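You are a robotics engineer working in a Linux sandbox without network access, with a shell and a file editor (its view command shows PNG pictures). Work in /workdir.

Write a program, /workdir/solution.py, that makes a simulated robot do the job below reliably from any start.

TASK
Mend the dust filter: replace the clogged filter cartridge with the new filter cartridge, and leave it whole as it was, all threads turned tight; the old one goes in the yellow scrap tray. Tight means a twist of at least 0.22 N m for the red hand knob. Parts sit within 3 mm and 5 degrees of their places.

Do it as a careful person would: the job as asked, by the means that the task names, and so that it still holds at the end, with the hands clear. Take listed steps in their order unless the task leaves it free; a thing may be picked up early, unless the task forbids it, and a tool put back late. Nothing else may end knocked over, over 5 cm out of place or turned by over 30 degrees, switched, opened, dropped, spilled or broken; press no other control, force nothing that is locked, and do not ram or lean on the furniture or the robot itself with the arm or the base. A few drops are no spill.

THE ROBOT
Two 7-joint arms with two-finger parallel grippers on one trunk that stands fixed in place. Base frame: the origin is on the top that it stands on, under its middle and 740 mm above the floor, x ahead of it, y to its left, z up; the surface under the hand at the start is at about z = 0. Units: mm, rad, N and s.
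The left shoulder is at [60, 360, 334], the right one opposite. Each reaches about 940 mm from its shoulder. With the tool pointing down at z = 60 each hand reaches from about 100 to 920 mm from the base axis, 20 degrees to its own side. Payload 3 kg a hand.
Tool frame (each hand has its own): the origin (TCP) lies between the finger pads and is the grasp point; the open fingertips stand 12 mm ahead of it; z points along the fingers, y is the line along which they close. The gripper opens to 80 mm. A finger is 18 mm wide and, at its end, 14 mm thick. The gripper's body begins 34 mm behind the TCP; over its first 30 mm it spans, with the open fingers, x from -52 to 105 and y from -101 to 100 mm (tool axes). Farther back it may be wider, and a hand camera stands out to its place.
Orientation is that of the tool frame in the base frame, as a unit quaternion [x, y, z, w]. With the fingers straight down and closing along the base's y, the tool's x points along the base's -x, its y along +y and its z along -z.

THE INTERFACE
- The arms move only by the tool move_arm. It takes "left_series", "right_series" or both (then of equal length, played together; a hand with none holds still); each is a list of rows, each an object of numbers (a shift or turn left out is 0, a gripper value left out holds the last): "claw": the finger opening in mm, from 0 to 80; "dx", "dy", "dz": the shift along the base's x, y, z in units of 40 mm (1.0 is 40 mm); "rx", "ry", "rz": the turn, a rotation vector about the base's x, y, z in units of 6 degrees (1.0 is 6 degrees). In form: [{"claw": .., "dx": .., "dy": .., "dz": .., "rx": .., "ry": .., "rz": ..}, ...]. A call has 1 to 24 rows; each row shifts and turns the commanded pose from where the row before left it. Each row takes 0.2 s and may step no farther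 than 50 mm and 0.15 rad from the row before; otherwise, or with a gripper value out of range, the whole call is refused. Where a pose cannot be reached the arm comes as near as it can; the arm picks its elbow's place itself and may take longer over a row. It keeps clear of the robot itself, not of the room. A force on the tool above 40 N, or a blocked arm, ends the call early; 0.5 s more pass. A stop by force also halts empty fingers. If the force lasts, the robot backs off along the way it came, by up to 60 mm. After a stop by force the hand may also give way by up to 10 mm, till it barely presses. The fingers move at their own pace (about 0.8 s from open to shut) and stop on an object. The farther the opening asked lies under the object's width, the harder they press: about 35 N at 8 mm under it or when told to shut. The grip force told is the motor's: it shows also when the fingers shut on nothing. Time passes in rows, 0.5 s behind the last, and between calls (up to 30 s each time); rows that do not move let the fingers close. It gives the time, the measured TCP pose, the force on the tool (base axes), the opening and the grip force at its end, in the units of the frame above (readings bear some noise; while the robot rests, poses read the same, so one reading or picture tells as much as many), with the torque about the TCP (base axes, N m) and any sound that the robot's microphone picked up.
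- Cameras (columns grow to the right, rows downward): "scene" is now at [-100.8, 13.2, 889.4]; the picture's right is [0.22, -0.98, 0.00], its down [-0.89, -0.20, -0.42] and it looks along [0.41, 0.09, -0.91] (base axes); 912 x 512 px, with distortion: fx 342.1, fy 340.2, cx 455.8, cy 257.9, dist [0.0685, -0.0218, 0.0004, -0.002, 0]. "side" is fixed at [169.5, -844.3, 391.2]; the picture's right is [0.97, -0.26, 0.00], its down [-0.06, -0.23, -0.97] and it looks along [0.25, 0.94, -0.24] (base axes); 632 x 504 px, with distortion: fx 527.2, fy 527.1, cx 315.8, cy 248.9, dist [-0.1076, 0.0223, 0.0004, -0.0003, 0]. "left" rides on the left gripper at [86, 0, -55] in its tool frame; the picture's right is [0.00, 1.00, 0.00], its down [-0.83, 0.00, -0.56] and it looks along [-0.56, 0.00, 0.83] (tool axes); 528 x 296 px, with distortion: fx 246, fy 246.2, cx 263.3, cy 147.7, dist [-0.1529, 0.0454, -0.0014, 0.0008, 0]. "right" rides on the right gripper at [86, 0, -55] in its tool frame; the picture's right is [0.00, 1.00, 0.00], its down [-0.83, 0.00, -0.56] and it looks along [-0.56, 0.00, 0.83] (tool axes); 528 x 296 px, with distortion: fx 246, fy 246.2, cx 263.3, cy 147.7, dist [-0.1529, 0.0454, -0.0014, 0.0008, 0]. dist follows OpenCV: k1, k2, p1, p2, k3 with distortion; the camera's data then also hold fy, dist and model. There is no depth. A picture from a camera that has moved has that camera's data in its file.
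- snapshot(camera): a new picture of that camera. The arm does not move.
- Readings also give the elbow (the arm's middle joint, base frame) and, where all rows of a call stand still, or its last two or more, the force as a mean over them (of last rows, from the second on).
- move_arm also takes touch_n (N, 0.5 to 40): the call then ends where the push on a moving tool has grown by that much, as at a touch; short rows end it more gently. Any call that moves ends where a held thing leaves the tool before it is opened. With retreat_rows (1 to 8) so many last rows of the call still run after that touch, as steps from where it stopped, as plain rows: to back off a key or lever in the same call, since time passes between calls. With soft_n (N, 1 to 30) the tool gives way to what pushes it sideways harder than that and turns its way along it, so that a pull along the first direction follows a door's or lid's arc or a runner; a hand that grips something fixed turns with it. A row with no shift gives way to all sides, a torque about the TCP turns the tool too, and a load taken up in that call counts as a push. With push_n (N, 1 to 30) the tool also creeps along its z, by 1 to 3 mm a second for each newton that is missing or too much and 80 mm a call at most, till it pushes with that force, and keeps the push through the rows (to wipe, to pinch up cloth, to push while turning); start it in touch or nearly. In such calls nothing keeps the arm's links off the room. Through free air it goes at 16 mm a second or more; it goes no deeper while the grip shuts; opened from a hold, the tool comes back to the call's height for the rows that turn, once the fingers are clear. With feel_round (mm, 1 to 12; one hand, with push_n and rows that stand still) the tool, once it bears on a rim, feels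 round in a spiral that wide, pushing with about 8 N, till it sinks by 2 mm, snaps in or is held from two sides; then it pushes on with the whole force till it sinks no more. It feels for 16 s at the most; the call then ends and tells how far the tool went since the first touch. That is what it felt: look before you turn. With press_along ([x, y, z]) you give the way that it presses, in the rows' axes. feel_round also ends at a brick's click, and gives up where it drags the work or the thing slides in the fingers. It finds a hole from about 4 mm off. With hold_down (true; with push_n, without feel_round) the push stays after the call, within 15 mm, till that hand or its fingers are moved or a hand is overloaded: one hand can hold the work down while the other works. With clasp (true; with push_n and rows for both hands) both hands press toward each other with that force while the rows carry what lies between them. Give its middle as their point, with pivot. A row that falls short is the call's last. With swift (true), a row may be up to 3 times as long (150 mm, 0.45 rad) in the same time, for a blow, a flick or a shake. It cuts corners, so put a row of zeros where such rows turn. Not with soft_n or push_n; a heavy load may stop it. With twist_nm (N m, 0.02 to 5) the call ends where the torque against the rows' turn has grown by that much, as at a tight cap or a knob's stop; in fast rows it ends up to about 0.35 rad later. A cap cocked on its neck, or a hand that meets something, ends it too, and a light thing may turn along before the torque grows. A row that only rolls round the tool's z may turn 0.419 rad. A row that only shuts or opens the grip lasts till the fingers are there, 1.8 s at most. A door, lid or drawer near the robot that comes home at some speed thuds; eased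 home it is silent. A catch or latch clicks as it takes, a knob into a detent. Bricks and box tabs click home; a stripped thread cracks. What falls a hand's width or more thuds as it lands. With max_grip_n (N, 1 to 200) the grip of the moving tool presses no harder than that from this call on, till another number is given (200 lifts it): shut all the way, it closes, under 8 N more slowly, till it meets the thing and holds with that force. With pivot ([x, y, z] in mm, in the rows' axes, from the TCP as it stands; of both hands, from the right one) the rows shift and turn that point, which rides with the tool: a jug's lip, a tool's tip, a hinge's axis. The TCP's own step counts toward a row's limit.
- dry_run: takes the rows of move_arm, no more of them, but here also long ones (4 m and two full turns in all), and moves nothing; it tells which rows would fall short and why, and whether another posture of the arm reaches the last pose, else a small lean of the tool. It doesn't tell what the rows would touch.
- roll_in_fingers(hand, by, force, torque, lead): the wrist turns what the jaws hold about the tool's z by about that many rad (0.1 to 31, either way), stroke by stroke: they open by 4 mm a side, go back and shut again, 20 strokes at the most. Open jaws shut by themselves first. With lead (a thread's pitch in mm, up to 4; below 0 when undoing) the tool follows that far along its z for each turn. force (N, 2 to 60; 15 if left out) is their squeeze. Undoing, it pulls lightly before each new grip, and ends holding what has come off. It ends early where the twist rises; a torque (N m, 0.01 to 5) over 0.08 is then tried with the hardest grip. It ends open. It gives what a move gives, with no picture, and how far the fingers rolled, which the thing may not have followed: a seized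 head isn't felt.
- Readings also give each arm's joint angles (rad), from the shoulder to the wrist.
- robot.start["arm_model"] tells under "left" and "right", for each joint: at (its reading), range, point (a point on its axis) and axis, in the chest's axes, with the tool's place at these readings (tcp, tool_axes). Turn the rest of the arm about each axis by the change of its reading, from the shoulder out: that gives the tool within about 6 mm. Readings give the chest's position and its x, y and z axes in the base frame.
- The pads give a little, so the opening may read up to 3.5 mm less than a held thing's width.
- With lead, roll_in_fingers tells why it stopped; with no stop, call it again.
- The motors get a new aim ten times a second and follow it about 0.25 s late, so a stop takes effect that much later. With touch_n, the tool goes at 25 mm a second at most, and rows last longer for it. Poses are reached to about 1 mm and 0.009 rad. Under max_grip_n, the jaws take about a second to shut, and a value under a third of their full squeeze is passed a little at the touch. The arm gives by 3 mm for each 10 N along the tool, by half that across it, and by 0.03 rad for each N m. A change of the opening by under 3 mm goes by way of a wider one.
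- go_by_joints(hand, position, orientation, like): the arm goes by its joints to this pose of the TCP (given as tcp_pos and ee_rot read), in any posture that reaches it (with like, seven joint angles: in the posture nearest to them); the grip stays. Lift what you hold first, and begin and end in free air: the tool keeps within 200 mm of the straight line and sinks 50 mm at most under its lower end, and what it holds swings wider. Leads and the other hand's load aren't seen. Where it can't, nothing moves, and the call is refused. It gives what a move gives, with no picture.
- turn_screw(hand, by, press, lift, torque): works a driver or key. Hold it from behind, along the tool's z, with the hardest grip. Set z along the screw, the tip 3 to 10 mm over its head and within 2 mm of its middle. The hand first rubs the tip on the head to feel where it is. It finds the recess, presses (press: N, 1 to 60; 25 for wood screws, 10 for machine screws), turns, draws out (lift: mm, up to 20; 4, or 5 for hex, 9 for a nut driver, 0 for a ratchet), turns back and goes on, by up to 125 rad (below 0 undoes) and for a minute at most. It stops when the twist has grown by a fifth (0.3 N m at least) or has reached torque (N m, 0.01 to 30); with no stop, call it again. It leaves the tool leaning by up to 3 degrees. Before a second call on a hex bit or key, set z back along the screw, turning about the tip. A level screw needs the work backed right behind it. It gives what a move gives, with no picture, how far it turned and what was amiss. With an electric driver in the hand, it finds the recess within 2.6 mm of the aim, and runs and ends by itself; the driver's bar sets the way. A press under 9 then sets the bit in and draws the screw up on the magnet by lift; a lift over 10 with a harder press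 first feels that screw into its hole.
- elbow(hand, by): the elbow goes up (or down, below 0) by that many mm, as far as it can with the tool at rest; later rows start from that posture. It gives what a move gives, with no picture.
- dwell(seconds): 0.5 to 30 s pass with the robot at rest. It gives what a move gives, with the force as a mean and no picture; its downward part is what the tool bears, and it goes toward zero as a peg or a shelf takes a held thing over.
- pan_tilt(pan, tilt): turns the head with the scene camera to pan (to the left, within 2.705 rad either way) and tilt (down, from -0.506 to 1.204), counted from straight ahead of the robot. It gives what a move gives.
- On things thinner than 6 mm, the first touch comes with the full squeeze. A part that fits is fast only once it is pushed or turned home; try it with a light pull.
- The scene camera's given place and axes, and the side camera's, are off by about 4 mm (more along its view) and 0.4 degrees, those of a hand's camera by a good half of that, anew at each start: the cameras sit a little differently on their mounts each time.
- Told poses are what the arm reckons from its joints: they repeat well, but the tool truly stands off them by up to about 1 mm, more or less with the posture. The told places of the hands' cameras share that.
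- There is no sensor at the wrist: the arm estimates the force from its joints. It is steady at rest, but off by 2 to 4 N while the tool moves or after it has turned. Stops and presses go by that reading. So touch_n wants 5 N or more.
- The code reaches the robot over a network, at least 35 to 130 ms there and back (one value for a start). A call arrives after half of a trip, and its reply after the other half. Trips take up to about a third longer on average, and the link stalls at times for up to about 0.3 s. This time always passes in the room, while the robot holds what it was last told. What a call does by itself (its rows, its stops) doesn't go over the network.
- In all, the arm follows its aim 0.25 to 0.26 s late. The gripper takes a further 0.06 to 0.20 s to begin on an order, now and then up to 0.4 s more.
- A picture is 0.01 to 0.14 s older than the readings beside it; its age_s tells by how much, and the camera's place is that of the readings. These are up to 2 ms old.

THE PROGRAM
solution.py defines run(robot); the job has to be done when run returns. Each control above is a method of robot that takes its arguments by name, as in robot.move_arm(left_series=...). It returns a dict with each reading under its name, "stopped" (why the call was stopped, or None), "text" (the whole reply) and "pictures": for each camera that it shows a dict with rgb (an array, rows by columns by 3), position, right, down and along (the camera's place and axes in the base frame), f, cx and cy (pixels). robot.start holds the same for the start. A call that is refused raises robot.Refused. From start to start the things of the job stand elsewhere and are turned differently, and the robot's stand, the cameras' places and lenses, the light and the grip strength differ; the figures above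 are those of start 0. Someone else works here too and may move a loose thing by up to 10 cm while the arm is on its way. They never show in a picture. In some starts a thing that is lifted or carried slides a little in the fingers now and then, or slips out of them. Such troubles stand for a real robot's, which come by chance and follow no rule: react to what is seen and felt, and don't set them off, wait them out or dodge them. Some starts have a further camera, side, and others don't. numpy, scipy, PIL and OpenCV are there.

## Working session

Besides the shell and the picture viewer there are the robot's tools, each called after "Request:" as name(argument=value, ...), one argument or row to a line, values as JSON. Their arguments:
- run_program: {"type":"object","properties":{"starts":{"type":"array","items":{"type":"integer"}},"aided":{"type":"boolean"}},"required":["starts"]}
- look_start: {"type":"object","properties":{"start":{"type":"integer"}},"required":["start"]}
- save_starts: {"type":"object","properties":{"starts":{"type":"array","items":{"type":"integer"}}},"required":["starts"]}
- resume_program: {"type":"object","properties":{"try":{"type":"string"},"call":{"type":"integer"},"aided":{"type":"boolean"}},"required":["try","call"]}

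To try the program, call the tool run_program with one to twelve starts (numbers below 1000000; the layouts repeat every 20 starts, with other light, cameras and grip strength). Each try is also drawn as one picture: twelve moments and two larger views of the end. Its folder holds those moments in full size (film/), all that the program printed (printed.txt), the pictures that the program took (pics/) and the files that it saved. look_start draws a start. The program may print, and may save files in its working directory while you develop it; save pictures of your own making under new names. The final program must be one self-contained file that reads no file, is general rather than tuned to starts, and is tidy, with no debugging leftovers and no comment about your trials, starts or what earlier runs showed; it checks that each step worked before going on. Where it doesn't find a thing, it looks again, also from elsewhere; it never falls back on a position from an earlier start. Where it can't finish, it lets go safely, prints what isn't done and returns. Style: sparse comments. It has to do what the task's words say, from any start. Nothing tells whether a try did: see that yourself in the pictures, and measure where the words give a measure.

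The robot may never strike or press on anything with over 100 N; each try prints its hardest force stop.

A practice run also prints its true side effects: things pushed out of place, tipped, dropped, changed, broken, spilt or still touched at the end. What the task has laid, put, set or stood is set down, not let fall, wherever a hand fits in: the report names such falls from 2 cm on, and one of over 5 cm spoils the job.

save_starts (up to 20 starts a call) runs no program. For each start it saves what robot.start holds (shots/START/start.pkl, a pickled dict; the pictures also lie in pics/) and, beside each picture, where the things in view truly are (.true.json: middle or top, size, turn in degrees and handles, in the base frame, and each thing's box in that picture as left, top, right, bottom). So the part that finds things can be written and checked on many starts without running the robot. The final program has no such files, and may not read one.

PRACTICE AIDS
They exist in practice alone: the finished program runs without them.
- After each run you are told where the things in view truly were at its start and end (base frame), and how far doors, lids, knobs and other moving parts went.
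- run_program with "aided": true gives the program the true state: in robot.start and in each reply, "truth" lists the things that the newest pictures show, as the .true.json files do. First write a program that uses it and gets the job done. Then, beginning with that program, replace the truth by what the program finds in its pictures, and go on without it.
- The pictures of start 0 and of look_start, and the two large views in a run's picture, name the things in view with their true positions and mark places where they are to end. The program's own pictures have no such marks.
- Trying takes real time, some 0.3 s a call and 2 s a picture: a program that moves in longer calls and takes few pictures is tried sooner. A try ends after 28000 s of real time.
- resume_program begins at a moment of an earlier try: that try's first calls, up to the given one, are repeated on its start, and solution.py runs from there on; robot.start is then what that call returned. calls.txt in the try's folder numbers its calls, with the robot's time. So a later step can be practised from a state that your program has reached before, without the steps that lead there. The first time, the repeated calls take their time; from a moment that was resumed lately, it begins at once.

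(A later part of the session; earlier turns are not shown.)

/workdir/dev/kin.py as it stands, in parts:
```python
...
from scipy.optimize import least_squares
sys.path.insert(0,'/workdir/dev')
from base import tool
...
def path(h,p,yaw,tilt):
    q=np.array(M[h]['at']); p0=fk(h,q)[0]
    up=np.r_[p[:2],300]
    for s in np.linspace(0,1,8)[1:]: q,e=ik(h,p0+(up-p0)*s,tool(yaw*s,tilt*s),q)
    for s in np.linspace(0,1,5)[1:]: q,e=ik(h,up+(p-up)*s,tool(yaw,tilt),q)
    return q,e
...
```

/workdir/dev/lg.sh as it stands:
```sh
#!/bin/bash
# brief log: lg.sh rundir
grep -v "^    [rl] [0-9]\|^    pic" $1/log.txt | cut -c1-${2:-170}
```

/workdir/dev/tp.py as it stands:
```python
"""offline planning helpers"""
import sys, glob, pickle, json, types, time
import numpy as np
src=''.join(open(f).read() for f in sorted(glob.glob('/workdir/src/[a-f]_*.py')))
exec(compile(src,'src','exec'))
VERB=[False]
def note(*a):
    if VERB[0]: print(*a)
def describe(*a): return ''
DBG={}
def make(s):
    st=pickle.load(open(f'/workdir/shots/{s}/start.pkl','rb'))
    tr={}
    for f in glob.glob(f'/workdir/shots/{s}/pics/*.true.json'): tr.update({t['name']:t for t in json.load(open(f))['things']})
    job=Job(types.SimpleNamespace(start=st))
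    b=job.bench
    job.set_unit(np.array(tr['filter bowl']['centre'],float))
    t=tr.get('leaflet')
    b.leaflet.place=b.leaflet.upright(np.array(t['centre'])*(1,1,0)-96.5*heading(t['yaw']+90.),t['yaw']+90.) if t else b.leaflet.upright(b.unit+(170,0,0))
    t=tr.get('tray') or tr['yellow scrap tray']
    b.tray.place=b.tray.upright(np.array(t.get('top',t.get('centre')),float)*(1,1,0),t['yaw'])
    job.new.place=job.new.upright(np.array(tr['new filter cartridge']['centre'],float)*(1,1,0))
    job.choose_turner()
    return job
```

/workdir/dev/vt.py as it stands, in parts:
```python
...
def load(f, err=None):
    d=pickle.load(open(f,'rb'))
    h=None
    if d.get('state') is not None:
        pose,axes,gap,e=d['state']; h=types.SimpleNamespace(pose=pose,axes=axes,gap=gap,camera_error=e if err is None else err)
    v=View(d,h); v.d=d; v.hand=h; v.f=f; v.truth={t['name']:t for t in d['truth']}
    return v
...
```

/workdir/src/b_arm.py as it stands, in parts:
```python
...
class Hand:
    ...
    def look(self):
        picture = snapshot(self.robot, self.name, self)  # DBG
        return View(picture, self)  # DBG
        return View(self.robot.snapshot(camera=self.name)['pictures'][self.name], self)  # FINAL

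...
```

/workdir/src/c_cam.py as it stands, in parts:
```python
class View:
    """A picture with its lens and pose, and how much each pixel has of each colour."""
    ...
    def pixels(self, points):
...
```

```bash
cd /workdir && grep -c "hardest press" runs/029_*/log.txt | grep -v ":0"; for s in 67 73; do echo == $s; dev/lg.sh runs/029_start$s 150 | grep -v "calib\|pinpoint\|plan\|stroke" | tail -32; done; for s in 63 65 71; do echo == $s; grep -B9 -A4 "^RETRY" runs/029_start$s/log.txt | cut -c1-190; done
```

```text
== 67
  askew bowl [172.0, -62.6, 52.6] slant 1 spin 29 fit 0.53 ERR [1.0, 1.4, -1.4] tilt 0 dspin 23
  locate bowl [171.5, -63.7, 54.0] slant 0 spin 28 fit 0.67 ERR [0.5, 0.3, 0.0] tilt 0 dspin 22
RETRY the fingers missed the bowl 290.3 266.3
  sighted bowl [207.7, -151.4, 54.0] slant 0 spin 22 fit 0.40 ERR [-0.3, -2.4, 0.0] tilt 0 dspin 17
  stance bowl [209.0, -149.4, 54.0] slant 0 spin 29 fit 0.59 ERR [1.0, -0.4, 0.0] tilt 0 dspin 24
  askew bowl [208.7, -149.4, 53.5] slant 0 spin 29 fit 0.59 ERR [0.7, -0.4, -0.5] tilt 0 dspin 24
  locate bowl [208.0, -149.5, 54.0] slant 0 spin 2 fit 0.65 ERR [0.0, -0.5, 0.0] tilt 0 dspin -2
  load bowl [208.4, -148.7, 53.7] slant 0 spin 2 fit 0.59 ERR [0.4, 0.3, -0.3] tilt 0 dspin -1 [-0.5  0.3  0.1]
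  load bowl [328.3, -86.9, 239.8] slant 0 spin 3 fit 0.59 ERR [0.3, 1.1, -0.7] tilt 0 dspin -1 [-0.8  0.3  0.3]
  seat bowl 0.4
  seated bowl [328.2, -87.6, 94.0] slant 0 spin 0 fit 0.64 ERR [0.2, 0.4, 0.0] tilt 0 dspin -5
STEP screw the knob on and tighten it 357.1
  locate knob [426.5, -328.4, 12.0] slant 0 spin 97 fit 0.91 ERR [0.5, 0.7, 0.0] tilt 0 dspin 0
  load knob [425.6, -327.7, 11.4] slant 0 spin 97 fit 0.84 ERR [-0.4, 0.5, -0.6] tilt 0 dspin 0 [-1.  -0.4  0.6]
RETRY the knob slipped out of the fingers 377.9 331.6
  sighted knob [328.9, -356.2, 16.0] slant 43 spin 133 fit 0.75 ERR [1.9, -3.2, 1.0] tilt 49 dspin -2
  stance knob [328.0, -354.2, 16.0] slant 43 spin 133 fit 0.80 ERR [1.0, -1.2, 1.0] tilt 49 dspin -2
  askew knob [328.1, -354.3, 16.5] slant 50 spin 136 fit 0.88 ERR [1.1, -1.3, 1.5] tilt 49 dspin 0
  locate knob [328.2, -354.2, 16.5] slant 50 spin 137 fit 0.91 ERR [1.2, -1.2, 1.5] tilt 49 dspin 1
  loose knob 0.54 right [328.0, -351.0, 19.0, 90.0, 46.0] 16 -5
  parking knob 0.87 [428.0, -388.0, 16.0, 96.0, -5.0]
  down knob 1.0
  stance knob [429.2, -387.1, 12.0] slant 0 spin -157 fit 0.91 ERR [0.5, 0.7, 0.0] tilt 0 dspin 0
  askew knob [429.3, -387.2, 11.5] slant 0 spin -156 fit 0.91 ERR [0.6, 0.5, -0.5] tilt 0 dspin 0
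  locate knob [429.0, -386.5, 12.0] slant 0 spin -156 fit 0.91 ERR [0.4, 1.2, 0.0] tilt 0 dspin 0
  load knob [427.5, -385.6, 10.8] slant 0 spin -156 fit 0.84 ERR [-1.2, 0.1, -1.2] tilt 0 dspin 0 [-1.6 -0.6  1.2]
RETRY the knob slipped out of the fingers 467.1 394.2
  sighted knob [233.5, 165.2, 19.0] slant 89 spin 53 fit 0.07 ERR [-488.5, 493.2, 7.0] tilt 180 dspin 14
  sighted knob [234.8, 134.0, 19.0] slant 89 spin 74 fit 0.06 ERR [-487.2, 462.0, 7.0] tilt 180 dspin 35
  sighted knob [723.0, -331.9, 12.0] slant 180 spin -103 fit 0.37 ERR [1.0, -3.9, 0.0] tilt 180 dspin 1
  stance knob [721.6, -327.6, 12.0] slant 179 spin -32 fit 0.87 ERR [-0.4, 0.4, 0.0] tilt 180 dspin 0
  askew knob [722.7, -326.6, 9.0] slant 177 spin -32 fit 0.88 ERR [0.7, 1.4, -3.0] tilt 180 dspin 0
== 73
STEP put the clogged cartridge in the tray 179.3
  locate clogged cartridge [327.3, -88.0, 77.5] slant 0 spin 0 fit 0.90 ERR [0.3, -0.0, 0.0] tilt 0 dspin 18
  down clogged cartridge 0.4
  locate clogged cartridge [232.6, 177.3, 41.5] slant 0 spin -23 fit 0.89 ERR [-0.4, 0.3, 0.0] tilt 0 dspin 17
  tray [232.3, 179.7, 17.5] slant 0 spin 96 fit 0.63 ERR [0.3, 0.7, 0.0] tilt 0 dspin 35
STEP stand the knob and the bowl ready 205.9
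STEP fit the new cartridge 205.9
  locate new cartridge [265.7, -215.1, 37.5] slant 0 spin 9 fit 0.84 ERR [0.7, -0.1, 0.0] tilt 0 dspin -5
  load new cartridge [265.6, -214.1, 34.5] slant 0 spin 9 fit 0.82 ERR [-0.4, 0.9, -3.0] tilt 0 dspin -5 [-2.1  0.8  2.2]
  load new cartridge [326.3, -89.1, 221.2] slant 0 spin 30 fit 0.81 ERR [-0.7, -0.1, -2.3] tilt 0 dspin -4 [-1.4  0.4  2.1]
  seat new cartridge 0.3
  seated new cartridge [326.3, -87.8, 77.5] slant 0 spin 0 fit 0.81 ERR [-0.7, 0.2, 0.0] tilt 0 dspin -35
STEP put the bowl back 237.0
  locate bowl [186.6, -89.6, 54.0] slant 0 spin 136 fit 0.70 ERR [0.6, -0.6, 0.0] tilt 0 dspin -2
  load bowl [187.0, -89.4, 54.1] slant 0 spin 136 fit 0.62 ERR [-0.0, -0.4, 0.1] tilt 0 dspin -2 [-0.3 -0.2 -0.2]
RETRY the bowl slipped out of the fingers 255.1 26.6
  sighted bowl [530.4, -118.1, 54.0] slant 0 spin -12 fit 0.13 ERR [-168.6, 309.9, 14.0] tilt 90 dspin 18
  stance bowl [527.4, -109.3, 54.0] slant 0 spin -8 fit 0.04 ERR [-171.6, 318.7, 14.0] tilt 90 dspin 22
  askew bowl [531.9, -109.8, 58.7] slant 7 spin 4 fit 0.05 ERR [-167.1, 318.2, 18.7] tilt 90 dspin 35
  sighted bowl [325.2, -91.7, 94.0] slant 0 spin 14 fit 0.08 ERR [-373.8, 336.3, 54.0] tilt 90 dspin -26
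  sighted bowl [529.8, -258.6, 54.0] slant 0 spin 20 fit 0.17 ERR [-169.2, 169.4, 14.0] tilt 90 dspin -20
  stance bowl [534.0, -245.6, 54.0] slant 0 spin 11 fit 0.05 ERR [-165.0, 182.4, 14.0] tilt 90 dspin -29
  askew bowl [534.0, -246.9, 57.1] slant 3 spin 10 fit 0.05 ERR [-165.0, 181.1, 17.1] tilt 90 dspin -30
  sighted bowl [345.9, 193.9, 40.0] slant 90 spin -151 fit 0.14 ERR [-353.1, 621.9, 0.0] tilt 90 dspin 23
  stance bowl [296.7, 186.8, 40.0] slant 90 spin 89 fit 0.06 ERR [-402.3, 614.8, 0.0] tilt 90 dspin -23
  askew bowl [296.4, 186.5, 39.8] slant 86 spin 145 fit 0.06 ERR [-402.6, 614.5, -0.2] tilt 90 dspin 32
  sighted bowl [345.9, 193.9, 40.0] slant 90 spin -151 fit 0.14 ERR [-353.1, 621.9, 0.0] tilt 90 dspin 23
  stance bowl [296.9, 187.1, 40.0] slant 90 spin 90 fit 0.06 ERR [-402.1, 615.1, 0.0] tilt 90 dspin -22
  askew bowl [296.9, 187.0, 40.1] slant 90 spin 177 fit 0.06 ERR [-402.1, 615.0, 0.1] tilt 90 dspin -7
  sighted bowl [698.6, -429.4, 40.0] slant 89 spin 91 fit 0.25 ERR [-0.4, -1.4, 0.0] tilt 90 dspin -21
  stance bowl [700.9, -426.7, 40.0] slant 89 spin 95 fit 0.46 ERR [1.9, 1.3, 0.0] tilt 90 dspin -17
  askew bowl [701.4, -426.5, 38.4] slant 87 spin 159 fit 0.48 ERR [2.4, 1.5, -1.6] tilt 90 dspin -25
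== 63
  knob [276.8, -87.4, 162.0] slant 0 spin 7 fit 0.47 ERR [-0.3, 0.8, -0.0] tilt 0 dspin -4
  stroke 9 2.2 lag -4
    r 393.8 [276.1, -88.4, 165.5, 187.0, -0.1] e [-0.7, -1.0, -0.7, -0.0, -0.1] F [0.2, 0.7, -0.4] T 0.02 g 63.2 q [1.0, -0.3, -0.1, 2.9, -0.0, 0.5, -2.3]   
    r 395.8 [276.2, -88.6, 165.4, 187.0, -0.1] e [-0.6, -1.2, -0.8, -0.0, -0.1] F [-0.1, 0.0, -0.1] T 0.04 g 41.8 q [1.0, -0.3, -0.1, 2.9, -0.0, 0.5, -2.3] {'max_grip_n': 12}  
    r 401.2 [278.0, -89.1, 164.7, 6.8, -0.2] e [1.2, -1.7, -0.1, -0.3, -0.2] F [11.7, -5.1, 6.5] T -0.11 g 41.8 q [0.5, -0.3, 0.5, 2.9, 0.3, 0.5, 0.6] {'touch_n': 18}  
    r 402.8 [278.0, -89.2, 164.6, 6.7, -0.2] e [1.2, -1.8, -0.2, -0.4, -0.2] F [5.1, -2.1, 1.8] T -0.08 g 62.9 q [0.5, -0.3, 0.5, 2.9, 0.3, 0.5, 0.6]   
    r 405.0 [276.1, -87.5, 163.6, 187.3, 0.0] e [-0.7, -0.1, -1.9, 0.3, 0.0] F [1.0, -0.1, -0.1] T -0.08 g 62.9 q [1.0, -0.3, -0.1, 2.9, -0.0, 0.5, -2.3]   
    pic 36 right stroke knob
  knob [276.8, -87.4, 161.1] slant 0 spin 39 fit 0.33 ERR [-0.2, 0.5, -0.9] tilt 0 dspin -7
RETRY the knob is not on the rod 405.0 26.4
    r 406.6 [276.2, -87.5, 163.5, 187.1, 0.0] e [0.1, 0.0, -0.1, -0.2, -0.0] F [1.4, -0.8, 0.0] T -0.06 g 79.9 q [1.0, -0.3, -0.1, 2.9, -0.0, 0.5, -2.3] {'max_grip_n': 200}  
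    r 408.6 [276.2, -88.6, 300.2, 187.1, 0.0] e [0.1, -1.1, 0.2, -0.2, -0.0] F [0.6, -0.3, -0.3] T 0.01 g 79.9 q [1.0, -0.6, -0.1, 2.7, -0.0, 1.0, -2.3]   
    r 413.0 [330.5, -199.7, 400.0, -0.1, 33.7] e [0.0, 0.0, 0.0, 0.0, 0.0] F [6.3, -1.8, 2.0] T -0.25 g 79.9 q [0.3, -0.4, 0.0, 2.3, 0.2, 1.8, 0.4] {'swing': [-0.0, -0.0, 0.0, 0.0, 0.0, -0.0
    r 414.0 [329.4, -200.3, 399.9, -0.1, 34.2] e [-0.6, -0.3, -0.1, -0.1, 0.2] F [5.8, -1.7, 2.5] T -0.21 g 79.9 q [0.3, -0.4, 0.0, 2.3, 0.2, 1.8, 0.4]   
== 65
    r 268.1 [207.7, -7.2, 70.1, 107.1, 0.1] e [0.9, 0.6, -0.9, -0.3, 0.1] F [-1.3, -0.4, 0.6] T -0.35 g 80.0 q [1.1, 0.2, 0.0, 2.8, -0.0, 0.2, -0.7]   
    pic 23 right approach knob
  locate knob [207.5, -8.3, 12.0] slant 0 spin 110 fit 0.88 ERR [-16.5, -15.3, 0.0] tilt 0 dspin 0
  pinpoint knob [207.6, -8.4, 12.0] slant 0 spin 110 fit 0.88 ERR [-16.4, -15.4, 0.0] tilt 0 dspin 0
    r 269.6 [208.5, -7.9, 70.3, 110.8, -0.1] e [0.9, 0.5, -0.7, -0.2, -0.1] F [-1.7, 1.1, -1.0] T -0.06 g 62.9 q [1.1, 0.2, 0.0, 2.8, -0.0, 0.2, -0.7]   
    r 272.4 [208.4, -8.5, 15.4, 110.8, -0.1] e [0.8, -0.1, -0.6, -0.2, -0.1] F [-1.5, 0.6, 0.8] T -0.29 g 62.9 q [1.1, 0.4, 0.0, 2.7, -0.1, 0.1, -0.7] {'touch_n': 10}  
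    r 273.1 [208.4, -8.6, 15.5, 110.8, -0.1] e [1.2, -0.3, -0.8, -0.2, -0.1] F [-1.6, 0.6, 0.6] T -0.33 g 62.9 q [1.1, 0.4, 0.0, 2.7, -0.1, 0.1, -0.7]   
    r 273.9 [207.4, -8.0, 15.8, 110.8, -0.1] e [0.4, 0.2, -0.8, -0.2, -0.1] F [-1.1, 0.4, 0.1] T -0.37 g 62.9 q [1.1, 0.4, 0.0, 2.7, -0.1, 0.1, -0.7]   
    r 275.3 [207.4, -8.0, 15.8, 110.8, -0.1] e [0.4, 0.2, -0.8, -0.2, -0.1] F [-1.2, 0.4, 0.4] T -0.36 g 0.0 q [1.1, 0.4, 0.0, 2.7, -0.1, 0.1, -0.7] {'max_grip_n': 200}  
RETRY the fingers missed the knob 275.3 207.1
    r 276.4 [207.4, -8.1, 15.7, 110.8, -0.1] e [0.0, -0.1, -0.1, 0.0, 0.0] F [-1.1, 0.4, 0.5] T -0.35 g 22.0 q [1.1, 0.4, 0.0, 2.7, -0.1, 0.1, -0.7] {'max_grip_n': 200}  
    r 280.0 [207.5, -8.2, 299.4, 110.8, -0.1] e [0.1, -0.2, -0.6, 0.0, 0.0] F [-0.3, -0.4, -1.8] T -0.34 g 22.0 q [1.1, -0.5, 0.0, 2.6, 0.0, 1.0, -0.8]   
    r 282.3 [329.7, -200.3, 400.5, -0.3, 34.1] e [0.0, 0.0, 0.0, 0.0, 0.0] F [4.0, 0.5, -1.3] T 0.04 g 22.0 q [0.4, -0.4, 0.0, 2.3, 0.2, 1.8, 0.4] {'swing': [-0.0, 0.0, 0.0, -0.0, 0.0, 0.0, 
    r 283.8 [329.7, -200.0, 398.9, 0.4, 34.1] e [-0.3, 0.0, -1.1, 0.4, 0.1] F [4.5, 0.5, -0.5] T 0.11 g 80.0 q [0.4, -0.4, 0.0, 2.3, 0.2, 1.8, 0.4]   
== 71
STEP screw the knob on and tighten it 274.2
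  plan knob 3.0 ('right', [207.0, 62.0, 16.0, 1.0, 0.0], [327.0, -38.0, 172.0, 185.0, 0.0])
  plan knob 3.0 ('right', [207.0, 62.0, 16.0, 1.0, 0.0], [327.0, -38.0, 172.0, 185.0, 0.0])
  plan knob 3.0 ('right', [207.0, 62.0, 16.0, 1.0, 0.0], [327.0, -38.0, 172.0, 185.0, 0.0])
    r 275.7 [327.9, -38.8, 300.9, 50.3, 29.9] e [0.3, -0.6, 0.9, -0.1, -0.2] F [1.2, -0.8, 0.9] T -0.1 g 61.2 q [0.9, -0.0, -0.0, 2.1, -0.0, 1.6, 0.0]   
    r 278.1 [207.1, 61.9, 299.7, 1.0, -0.2] e [0.0, 0.0, 0.0, 0.0, 0.0] F [-0.1, -3.4, 0.7] T 0.18 g 61.2 q [1.2, -0.3, 0.1, 2.4, 0.0, 1.0, 1.2] {'swing': [-0.1, -0.0, 0.1, -0.0, 0.0, 0.0, -
    r 280.3 [207.3, 62.3, 70.8, 1.0, 0.3] e [0.1, 0.2, -0.2, -0.1, 0.3] F [0.7, -2.2, 0.1] T 0.18 g 79.9 q [1.2, 0.3, 0.0, 2.6, -0.0, 0.3, 1.2]   
    pic 23 right approach knob
  locate knob [194.2, 65.5, 12.0] slant 0 spin 56 fit 0.00 ERR [-66.6, -12.6, 0.0] tilt 0 dspin -20
RETRY the knob is not as it was left 280.3 213.4
    r 281.3 [207.2, 62.3, 70.8, 1.1, 0.3] e [-0.1, 0.0, 0.0, 0.1, -0.0] F [1.0, -1.5, 0.7] T 0.19 g 79.9 q [1.2, 0.3, 0.0, 2.6, -0.0, 0.3, 1.2] {'max_grip_n': 200}  
    r 284.3 [207.5, 61.9, 300.3, 1.1, 0.3] e [0.2, -0.4, 0.3, 0.1, -0.0] F [0.0, -2.9, -0.1] T 0.19 g 79.9 q [1.1, -0.3, 0.1, 2.4, 0.0, 1.0, 1.2]   
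    r 286.4 [330.0, -199.8, 399.7, -0.1, 34.0] e [0.0, 0.0, 0.0, 0.0, 0.0] F [-0.9, -2.3, 2.0] T -0.06 g 79.9 q [0.4, -0.4, 0.0, 2.3, 0.2, 1.8, 0.4] {'swing': [-0.0, 0.0, 0.0, 0.0, 0.0, 0.0,
    r 287.4 [330.1, -200.0, 399.8, -0.1, 34.1] e [0.1, 0.0, -0.2, -0.1, 0.1] F [0.7, -1.9, 1.4] T -0.03 g 79.9 q [0.4, -0.4, 0.0, 2.3, 0.2, 1.8, 0.4]   
```

View /workdir/runs/029_start73/film.png

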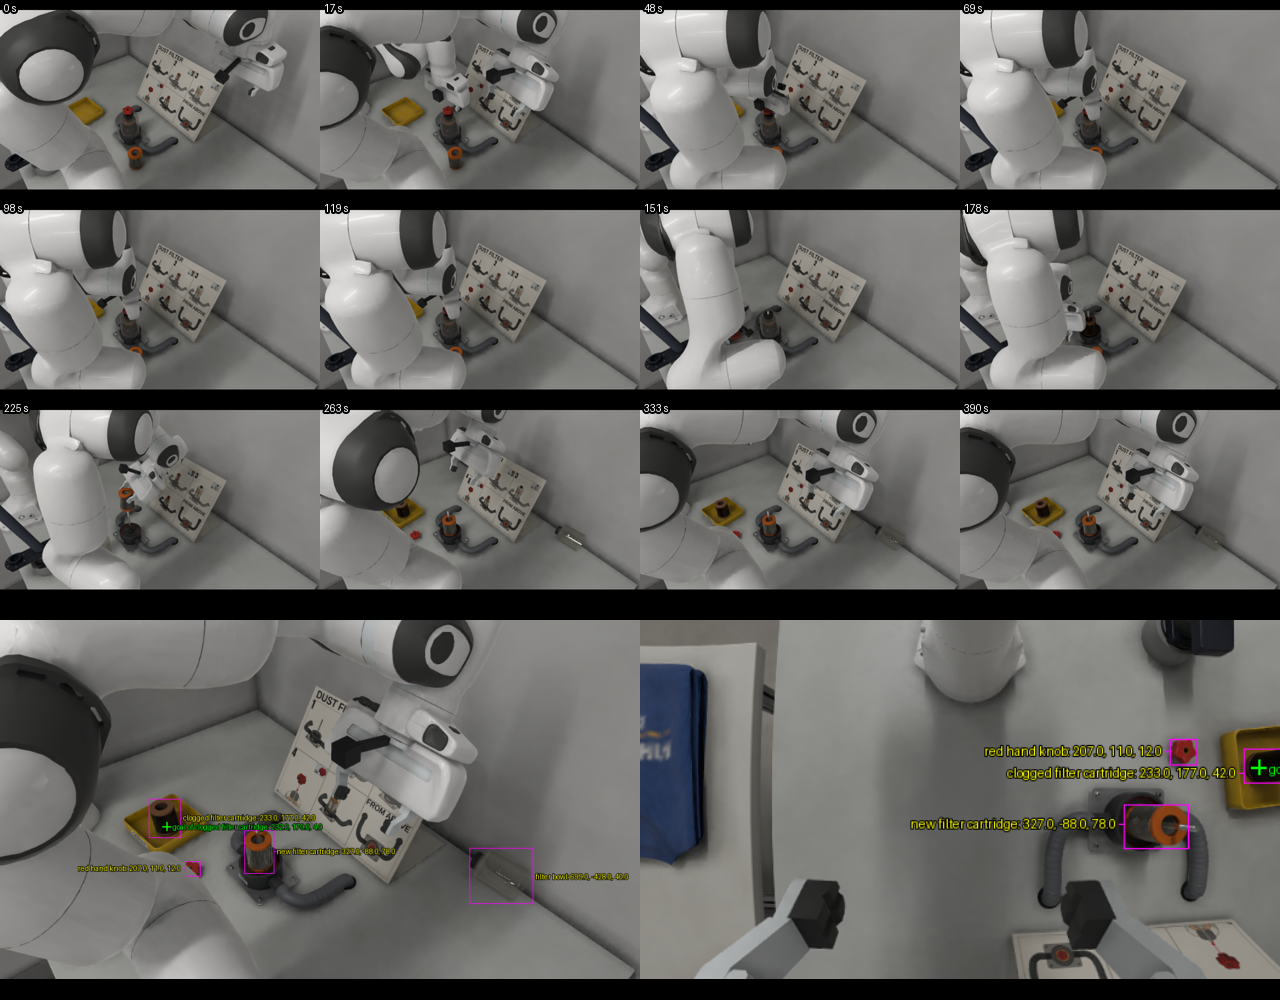

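```bash
cd /workdir && cat dev/slips.py; python3 dev/slips.py '029_*' | cut -c1-200; python3 dev/slips.py '028_*' | cut -c1-200; grep -B3 "RETRY the knob slipped" runs/029_start67/log.txt | cut -c1-250;  grep -B3 "RETRY the bowl slipped" runs/029_start73/log.txt | cut -c1-250
```

```text
import sys,glob,re
for r in sorted(sum((glob.glob('/workdir/runs/'+p) for p in sys.argv[1:]),[])):
    try: L=open(r+'/log.txt').read().split('\n')
    except: continue
    for i,l in enumerate(L):
        if l.startswith('RETRY') and ('slipped' in l or 'slid' in l or 'lost' in l):
            j=i-1
            while not re.match(r'    [rl] \d',L[j]): j-=1
            g=j
            while 'max_grip_n' not in L[g]: g-=1
            P=lambda s:(float(s.split()[1]),[round(float(x)) for x in s[s.index('[')+1:s.index(']')].split(',')])
            (t0,p0),(t1,p1)=P(L[g]),P(L[j])
            st=[x for x in L[i:i+80] if x.startswith('  stance')][:1]
            print(r[-11:],l[10:24],'dt %.1f'%(t1-t0),p0[:3],'->',p1[:3],st and re.sub(r'spin.*fit','fit',st[0][st[0].index('['):])[:75])
029_start67 bowl slipped o dt 3.2 [169, -68, 107] -> [169, -67, 295] [171.5, -63.8, 54.0] slant 0 fit 0.52 ERR [0.5, 0.2, 0.0] tilt 0 dspin 18
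029_start67 knob slipped o dt 5.2 [427, -328, 16] -> [371, -144, 204] [328.0, -354.2, 16.0] slant 43 fit 0.80 ERR [1.0, -1.2, 1.0] tilt 49 dspin 
029_start67 knob slipped o dt 5.3 [429, -386, 17] -> [394, -181, 204] [721.6, -327.6, 12.0] slant 179 fit 0.87 ERR [-0.4, 0.4, 0.0] tilt 180 dspi
029_start68 clogged cartri dt 2.8 [328, 112, 105] -> [327, 111, 251] [326.8, 111.3, 77.5] slant 0 fit 0.59 ERR [-0.2, -0.7, 0.0] tilt 0 dspin 25
029_start68 clogged cartri dt 5.0 [327, 110, 102] -> [360, 362, 250] [446.9, 304.5, 28.0] slant 90 fit 0.61 ERR [0.9, -1.5, 1.0] tilt 90 dspin 2
029_start68 new cartridge  dt 6.0 [191, -194, 64] -> [328, 111, 252] [265.3, -87.0, 37.5] slant 0 fit 0.64 ERR [0.3, 0.0, 0.0] tilt 0 dspin -25
029_start70 bowl slipped o dt 2.5 [227, -38, 148] -> [226, -39, 252] [226.1, -38.7, 94.0] slant 0 fit 0.44 ERR [-0.9, -0.7, 0.0] tilt 0 dspin -3
029_start70 new cartridge  dt 3.1 [96, -99, 63] -> [96, -100, 230] [112.9, -114.3, 37.5] slant 0 fit 0.69 ERR [-1.1, -0.3, 0.0] tilt 0 dspin 4
029_start70 new cartridge  dt 3.1 [113, -114, 64] -> [114, -114, 231] [108.7, -99.5, 37.5] slant 0 fit 0.69 ERR [-1.3, -0.5, 0.0] tilt 0 dspin 25
029_start70 bowl slipped o dt 2.3 [126, 63, 109] -> [126, 62, 212] [123.7, 62.6, 54.0] slant 0 fit 0.58 ERR [-1.3, -1.4, 0.0] tilt 0 dspin -8
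029_start70 bowl slid in t dt 6.4 [72, 128, 108] -> [226, -38, 325] [124.9, 62.0, 54.0] slant 0 fit 0.57 ERR [-2.1, -1.0, 0.0] tilt 0 dspin 10
029_start72 new cartridge  dt 5.9 [42, -160, 64] -> [328, -90, 251] [188.2, -169.3, 37.5] slant 0 fit 0.58 ERR [1.2, -0.3, 0.0] tilt 0 dspin 35
029_start73 bowl slipped o dt 3.7 [186, -89, 109] -> [186, -91, 296] [527.4, -109.3, 54.0] slant 0 fit 0.04 ERR [-171.6, 318.7, 14.0] tilt 90 ds
029_start74 bowl slipped o dt 2.5 [276, -88, 148] -> [275, -88, 247] [276.3, -88.3, 94.0] slant 0 fit 0.41 ERR [-0.7, -0.3, 0.0] tilt 0 dspin 35
029_start74 bowl slipped o dt 2.2 [336, -388, 109] -> [336, -388, 203] [337.5, -385.2, 54.0] slant 0 fit 0.55 ERR [-0.5, 0.8, 0.0] tilt 0 dspin 31
028_start60 bowl slipped o dt 2.1 [147, 133, 108] -> [147, 133, 211] [143.2, 134.8, 54.0] slant 0 fit 0.53 ERR [-2.8, 0.8, 0.0] tilt 0 dspin -30
  load knob [425.6, -327.7, 11.4] slant 0 spin 97 fit 0.84 ERR [-0.4, 0.5, -0.6] tilt 0 dspin 0 [-1.  -0.4  0.6]
    r 375.6 [426.1, -328.8, 203.4, 169.6, 0.0] e [-1.0, -0.2, 0.4, -0.0, 0.0] F [-0.6, 1.3, -1.5] T -0.08 g 41.6 q [0.1, -0.3, 0.0, 2.8, 0.0, 0.7, -2.9]   
    r 377.9 [370.9, -144.5, 203.6, 177.0, 0.1] e [43.2, -56.9, 0.6, -3.0, 0.1] F [0.5, 1.3, -1.6] T 0.18 g 0.0 q [0.4, -0.3, 0.3, 2.8, 0.1, 0.7, -2.6]  stopped in row 9 (right hand): the held thing left the tool; the commanded pose is now the ['heard
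RETRY the knob slipped out of the fingers 377.9 331.6
--
  load knob [427.5, -385.6, 10.8] slant 0 spin -156 fit 0.84 ERR [-1.2, 0.1, -1.2] tilt 0 dspin 0 [-1.6 -0.6  1.2]
    r 464.7 [429.3, -386.0, 204.5, 167.3, -0.1] e [0.4, 0.5, 1.5, 0.0, -0.1] F [-0.2, -2.6, 1.0] T -0.14 g 41.8 q [-0.0, -0.3, -0.0, 2.8, -0.0, 0.7, -3.0]   
    r 467.1 [393.8, -180.8, 203.5, 175.8, 0.1] e [66.1, -93.2, 0.5, -4.2, 0.1] F [-0.7, -1.6, -1.4] T -0.09 g 0.0 q [0.3, -0.3, 0.2, 2.8, 0.1, 0.7, -2.6]  stopped in row 10 (right hand): the held thing left the tool; the commanded pose is now th ['he
RETRY the knob slipped out of the fingers 467.1 394.2
    pic 20 right held bowl
  load bowl [187.0, -89.4, 54.1] slant 0 spin 136 fit 0.62 ERR [-0.0, -0.4, 0.1] tilt 0 dspin -2 [-0.3 -0.2 -0.2]
    r 255.1 [186.3, -90.6, 295.8, 44.9, 30.3] e [-0.3, -0.8, 0.8, -0.1, 0.3] F [-1.6, -0.3, -1.2] T 0.06 g 0.0 q [1.0, -0.4, 0.0, 2.5, 0.1, 1.5, 0.2]  stopped in row 11 (right hand): the held thing left the tool; the commanded pose is now th ['heard:
RETRY the bowl slipped out of the fingers 255.1 26.6
```

```bash
cd /workdir && ls shots | sort -n | tr '\n' ' '; ls shots/0/pics; cat > /tmp/walls.py <<'EOF'
import sys; sys.path.insert(0,'/workdir/dev')
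from tp import *
from PIL import Image
tiles=[]
for s in map(int,sys.argv[1:]):
    job=make(s); u=job.bench.unit
    st=pickle.load(open(f'/workdir/shots/{s}/start.pkl','rb'))
    for cam in ('scene',):
        p=st['pictures'][cam]; v=View(p)
        im=cv2.resize(np.ascontiguousarray(p['rgb']),None,fx=1,fy=1)
        im=np.clip(im*1.3,0,255).astype(np.uint8)
        for pts,c in ((np.c_[np.full(14,412.),np.linspace(-610,610,14),np.zeros(14)],(255,0,0)),(np.c_[np.linspace(-420,412,10),np.full(10,622.),np.zeros(10)],(0,0,255)),(np.c_[np.linspace(-420,412,10),np.full(10,-610.),np.zeros(10)],(0,160,0))):
            for q in v.pixels(u+pts): cv2.circle(im,tuple(np.int32(q)),2,c,-1)
        cv2.putText(im,str(s),(5,20),0,0.7,(255,255,0),2)
        tiles.append(im)
Image.fromarray(np.vstack([np.hstack(tiles[i:i+2]) for i in range(0,len(tiles),2)])).save('/tmp/m.png')
EOF
python3 /tmp/walls.py 1 2 4 8 13 17
```

```text
0 1 2 3 4 5 6 7 8 9 10 11 12 13 14 15 16 17 18 19 000_left.json
000_left.png
000_left.true.json
000_right.json
000_right.png
000_right.true.json
000_scene.json
000_scene.png
000_scene.true.json
000_side.json
000_side.png
000_side.true.json
```

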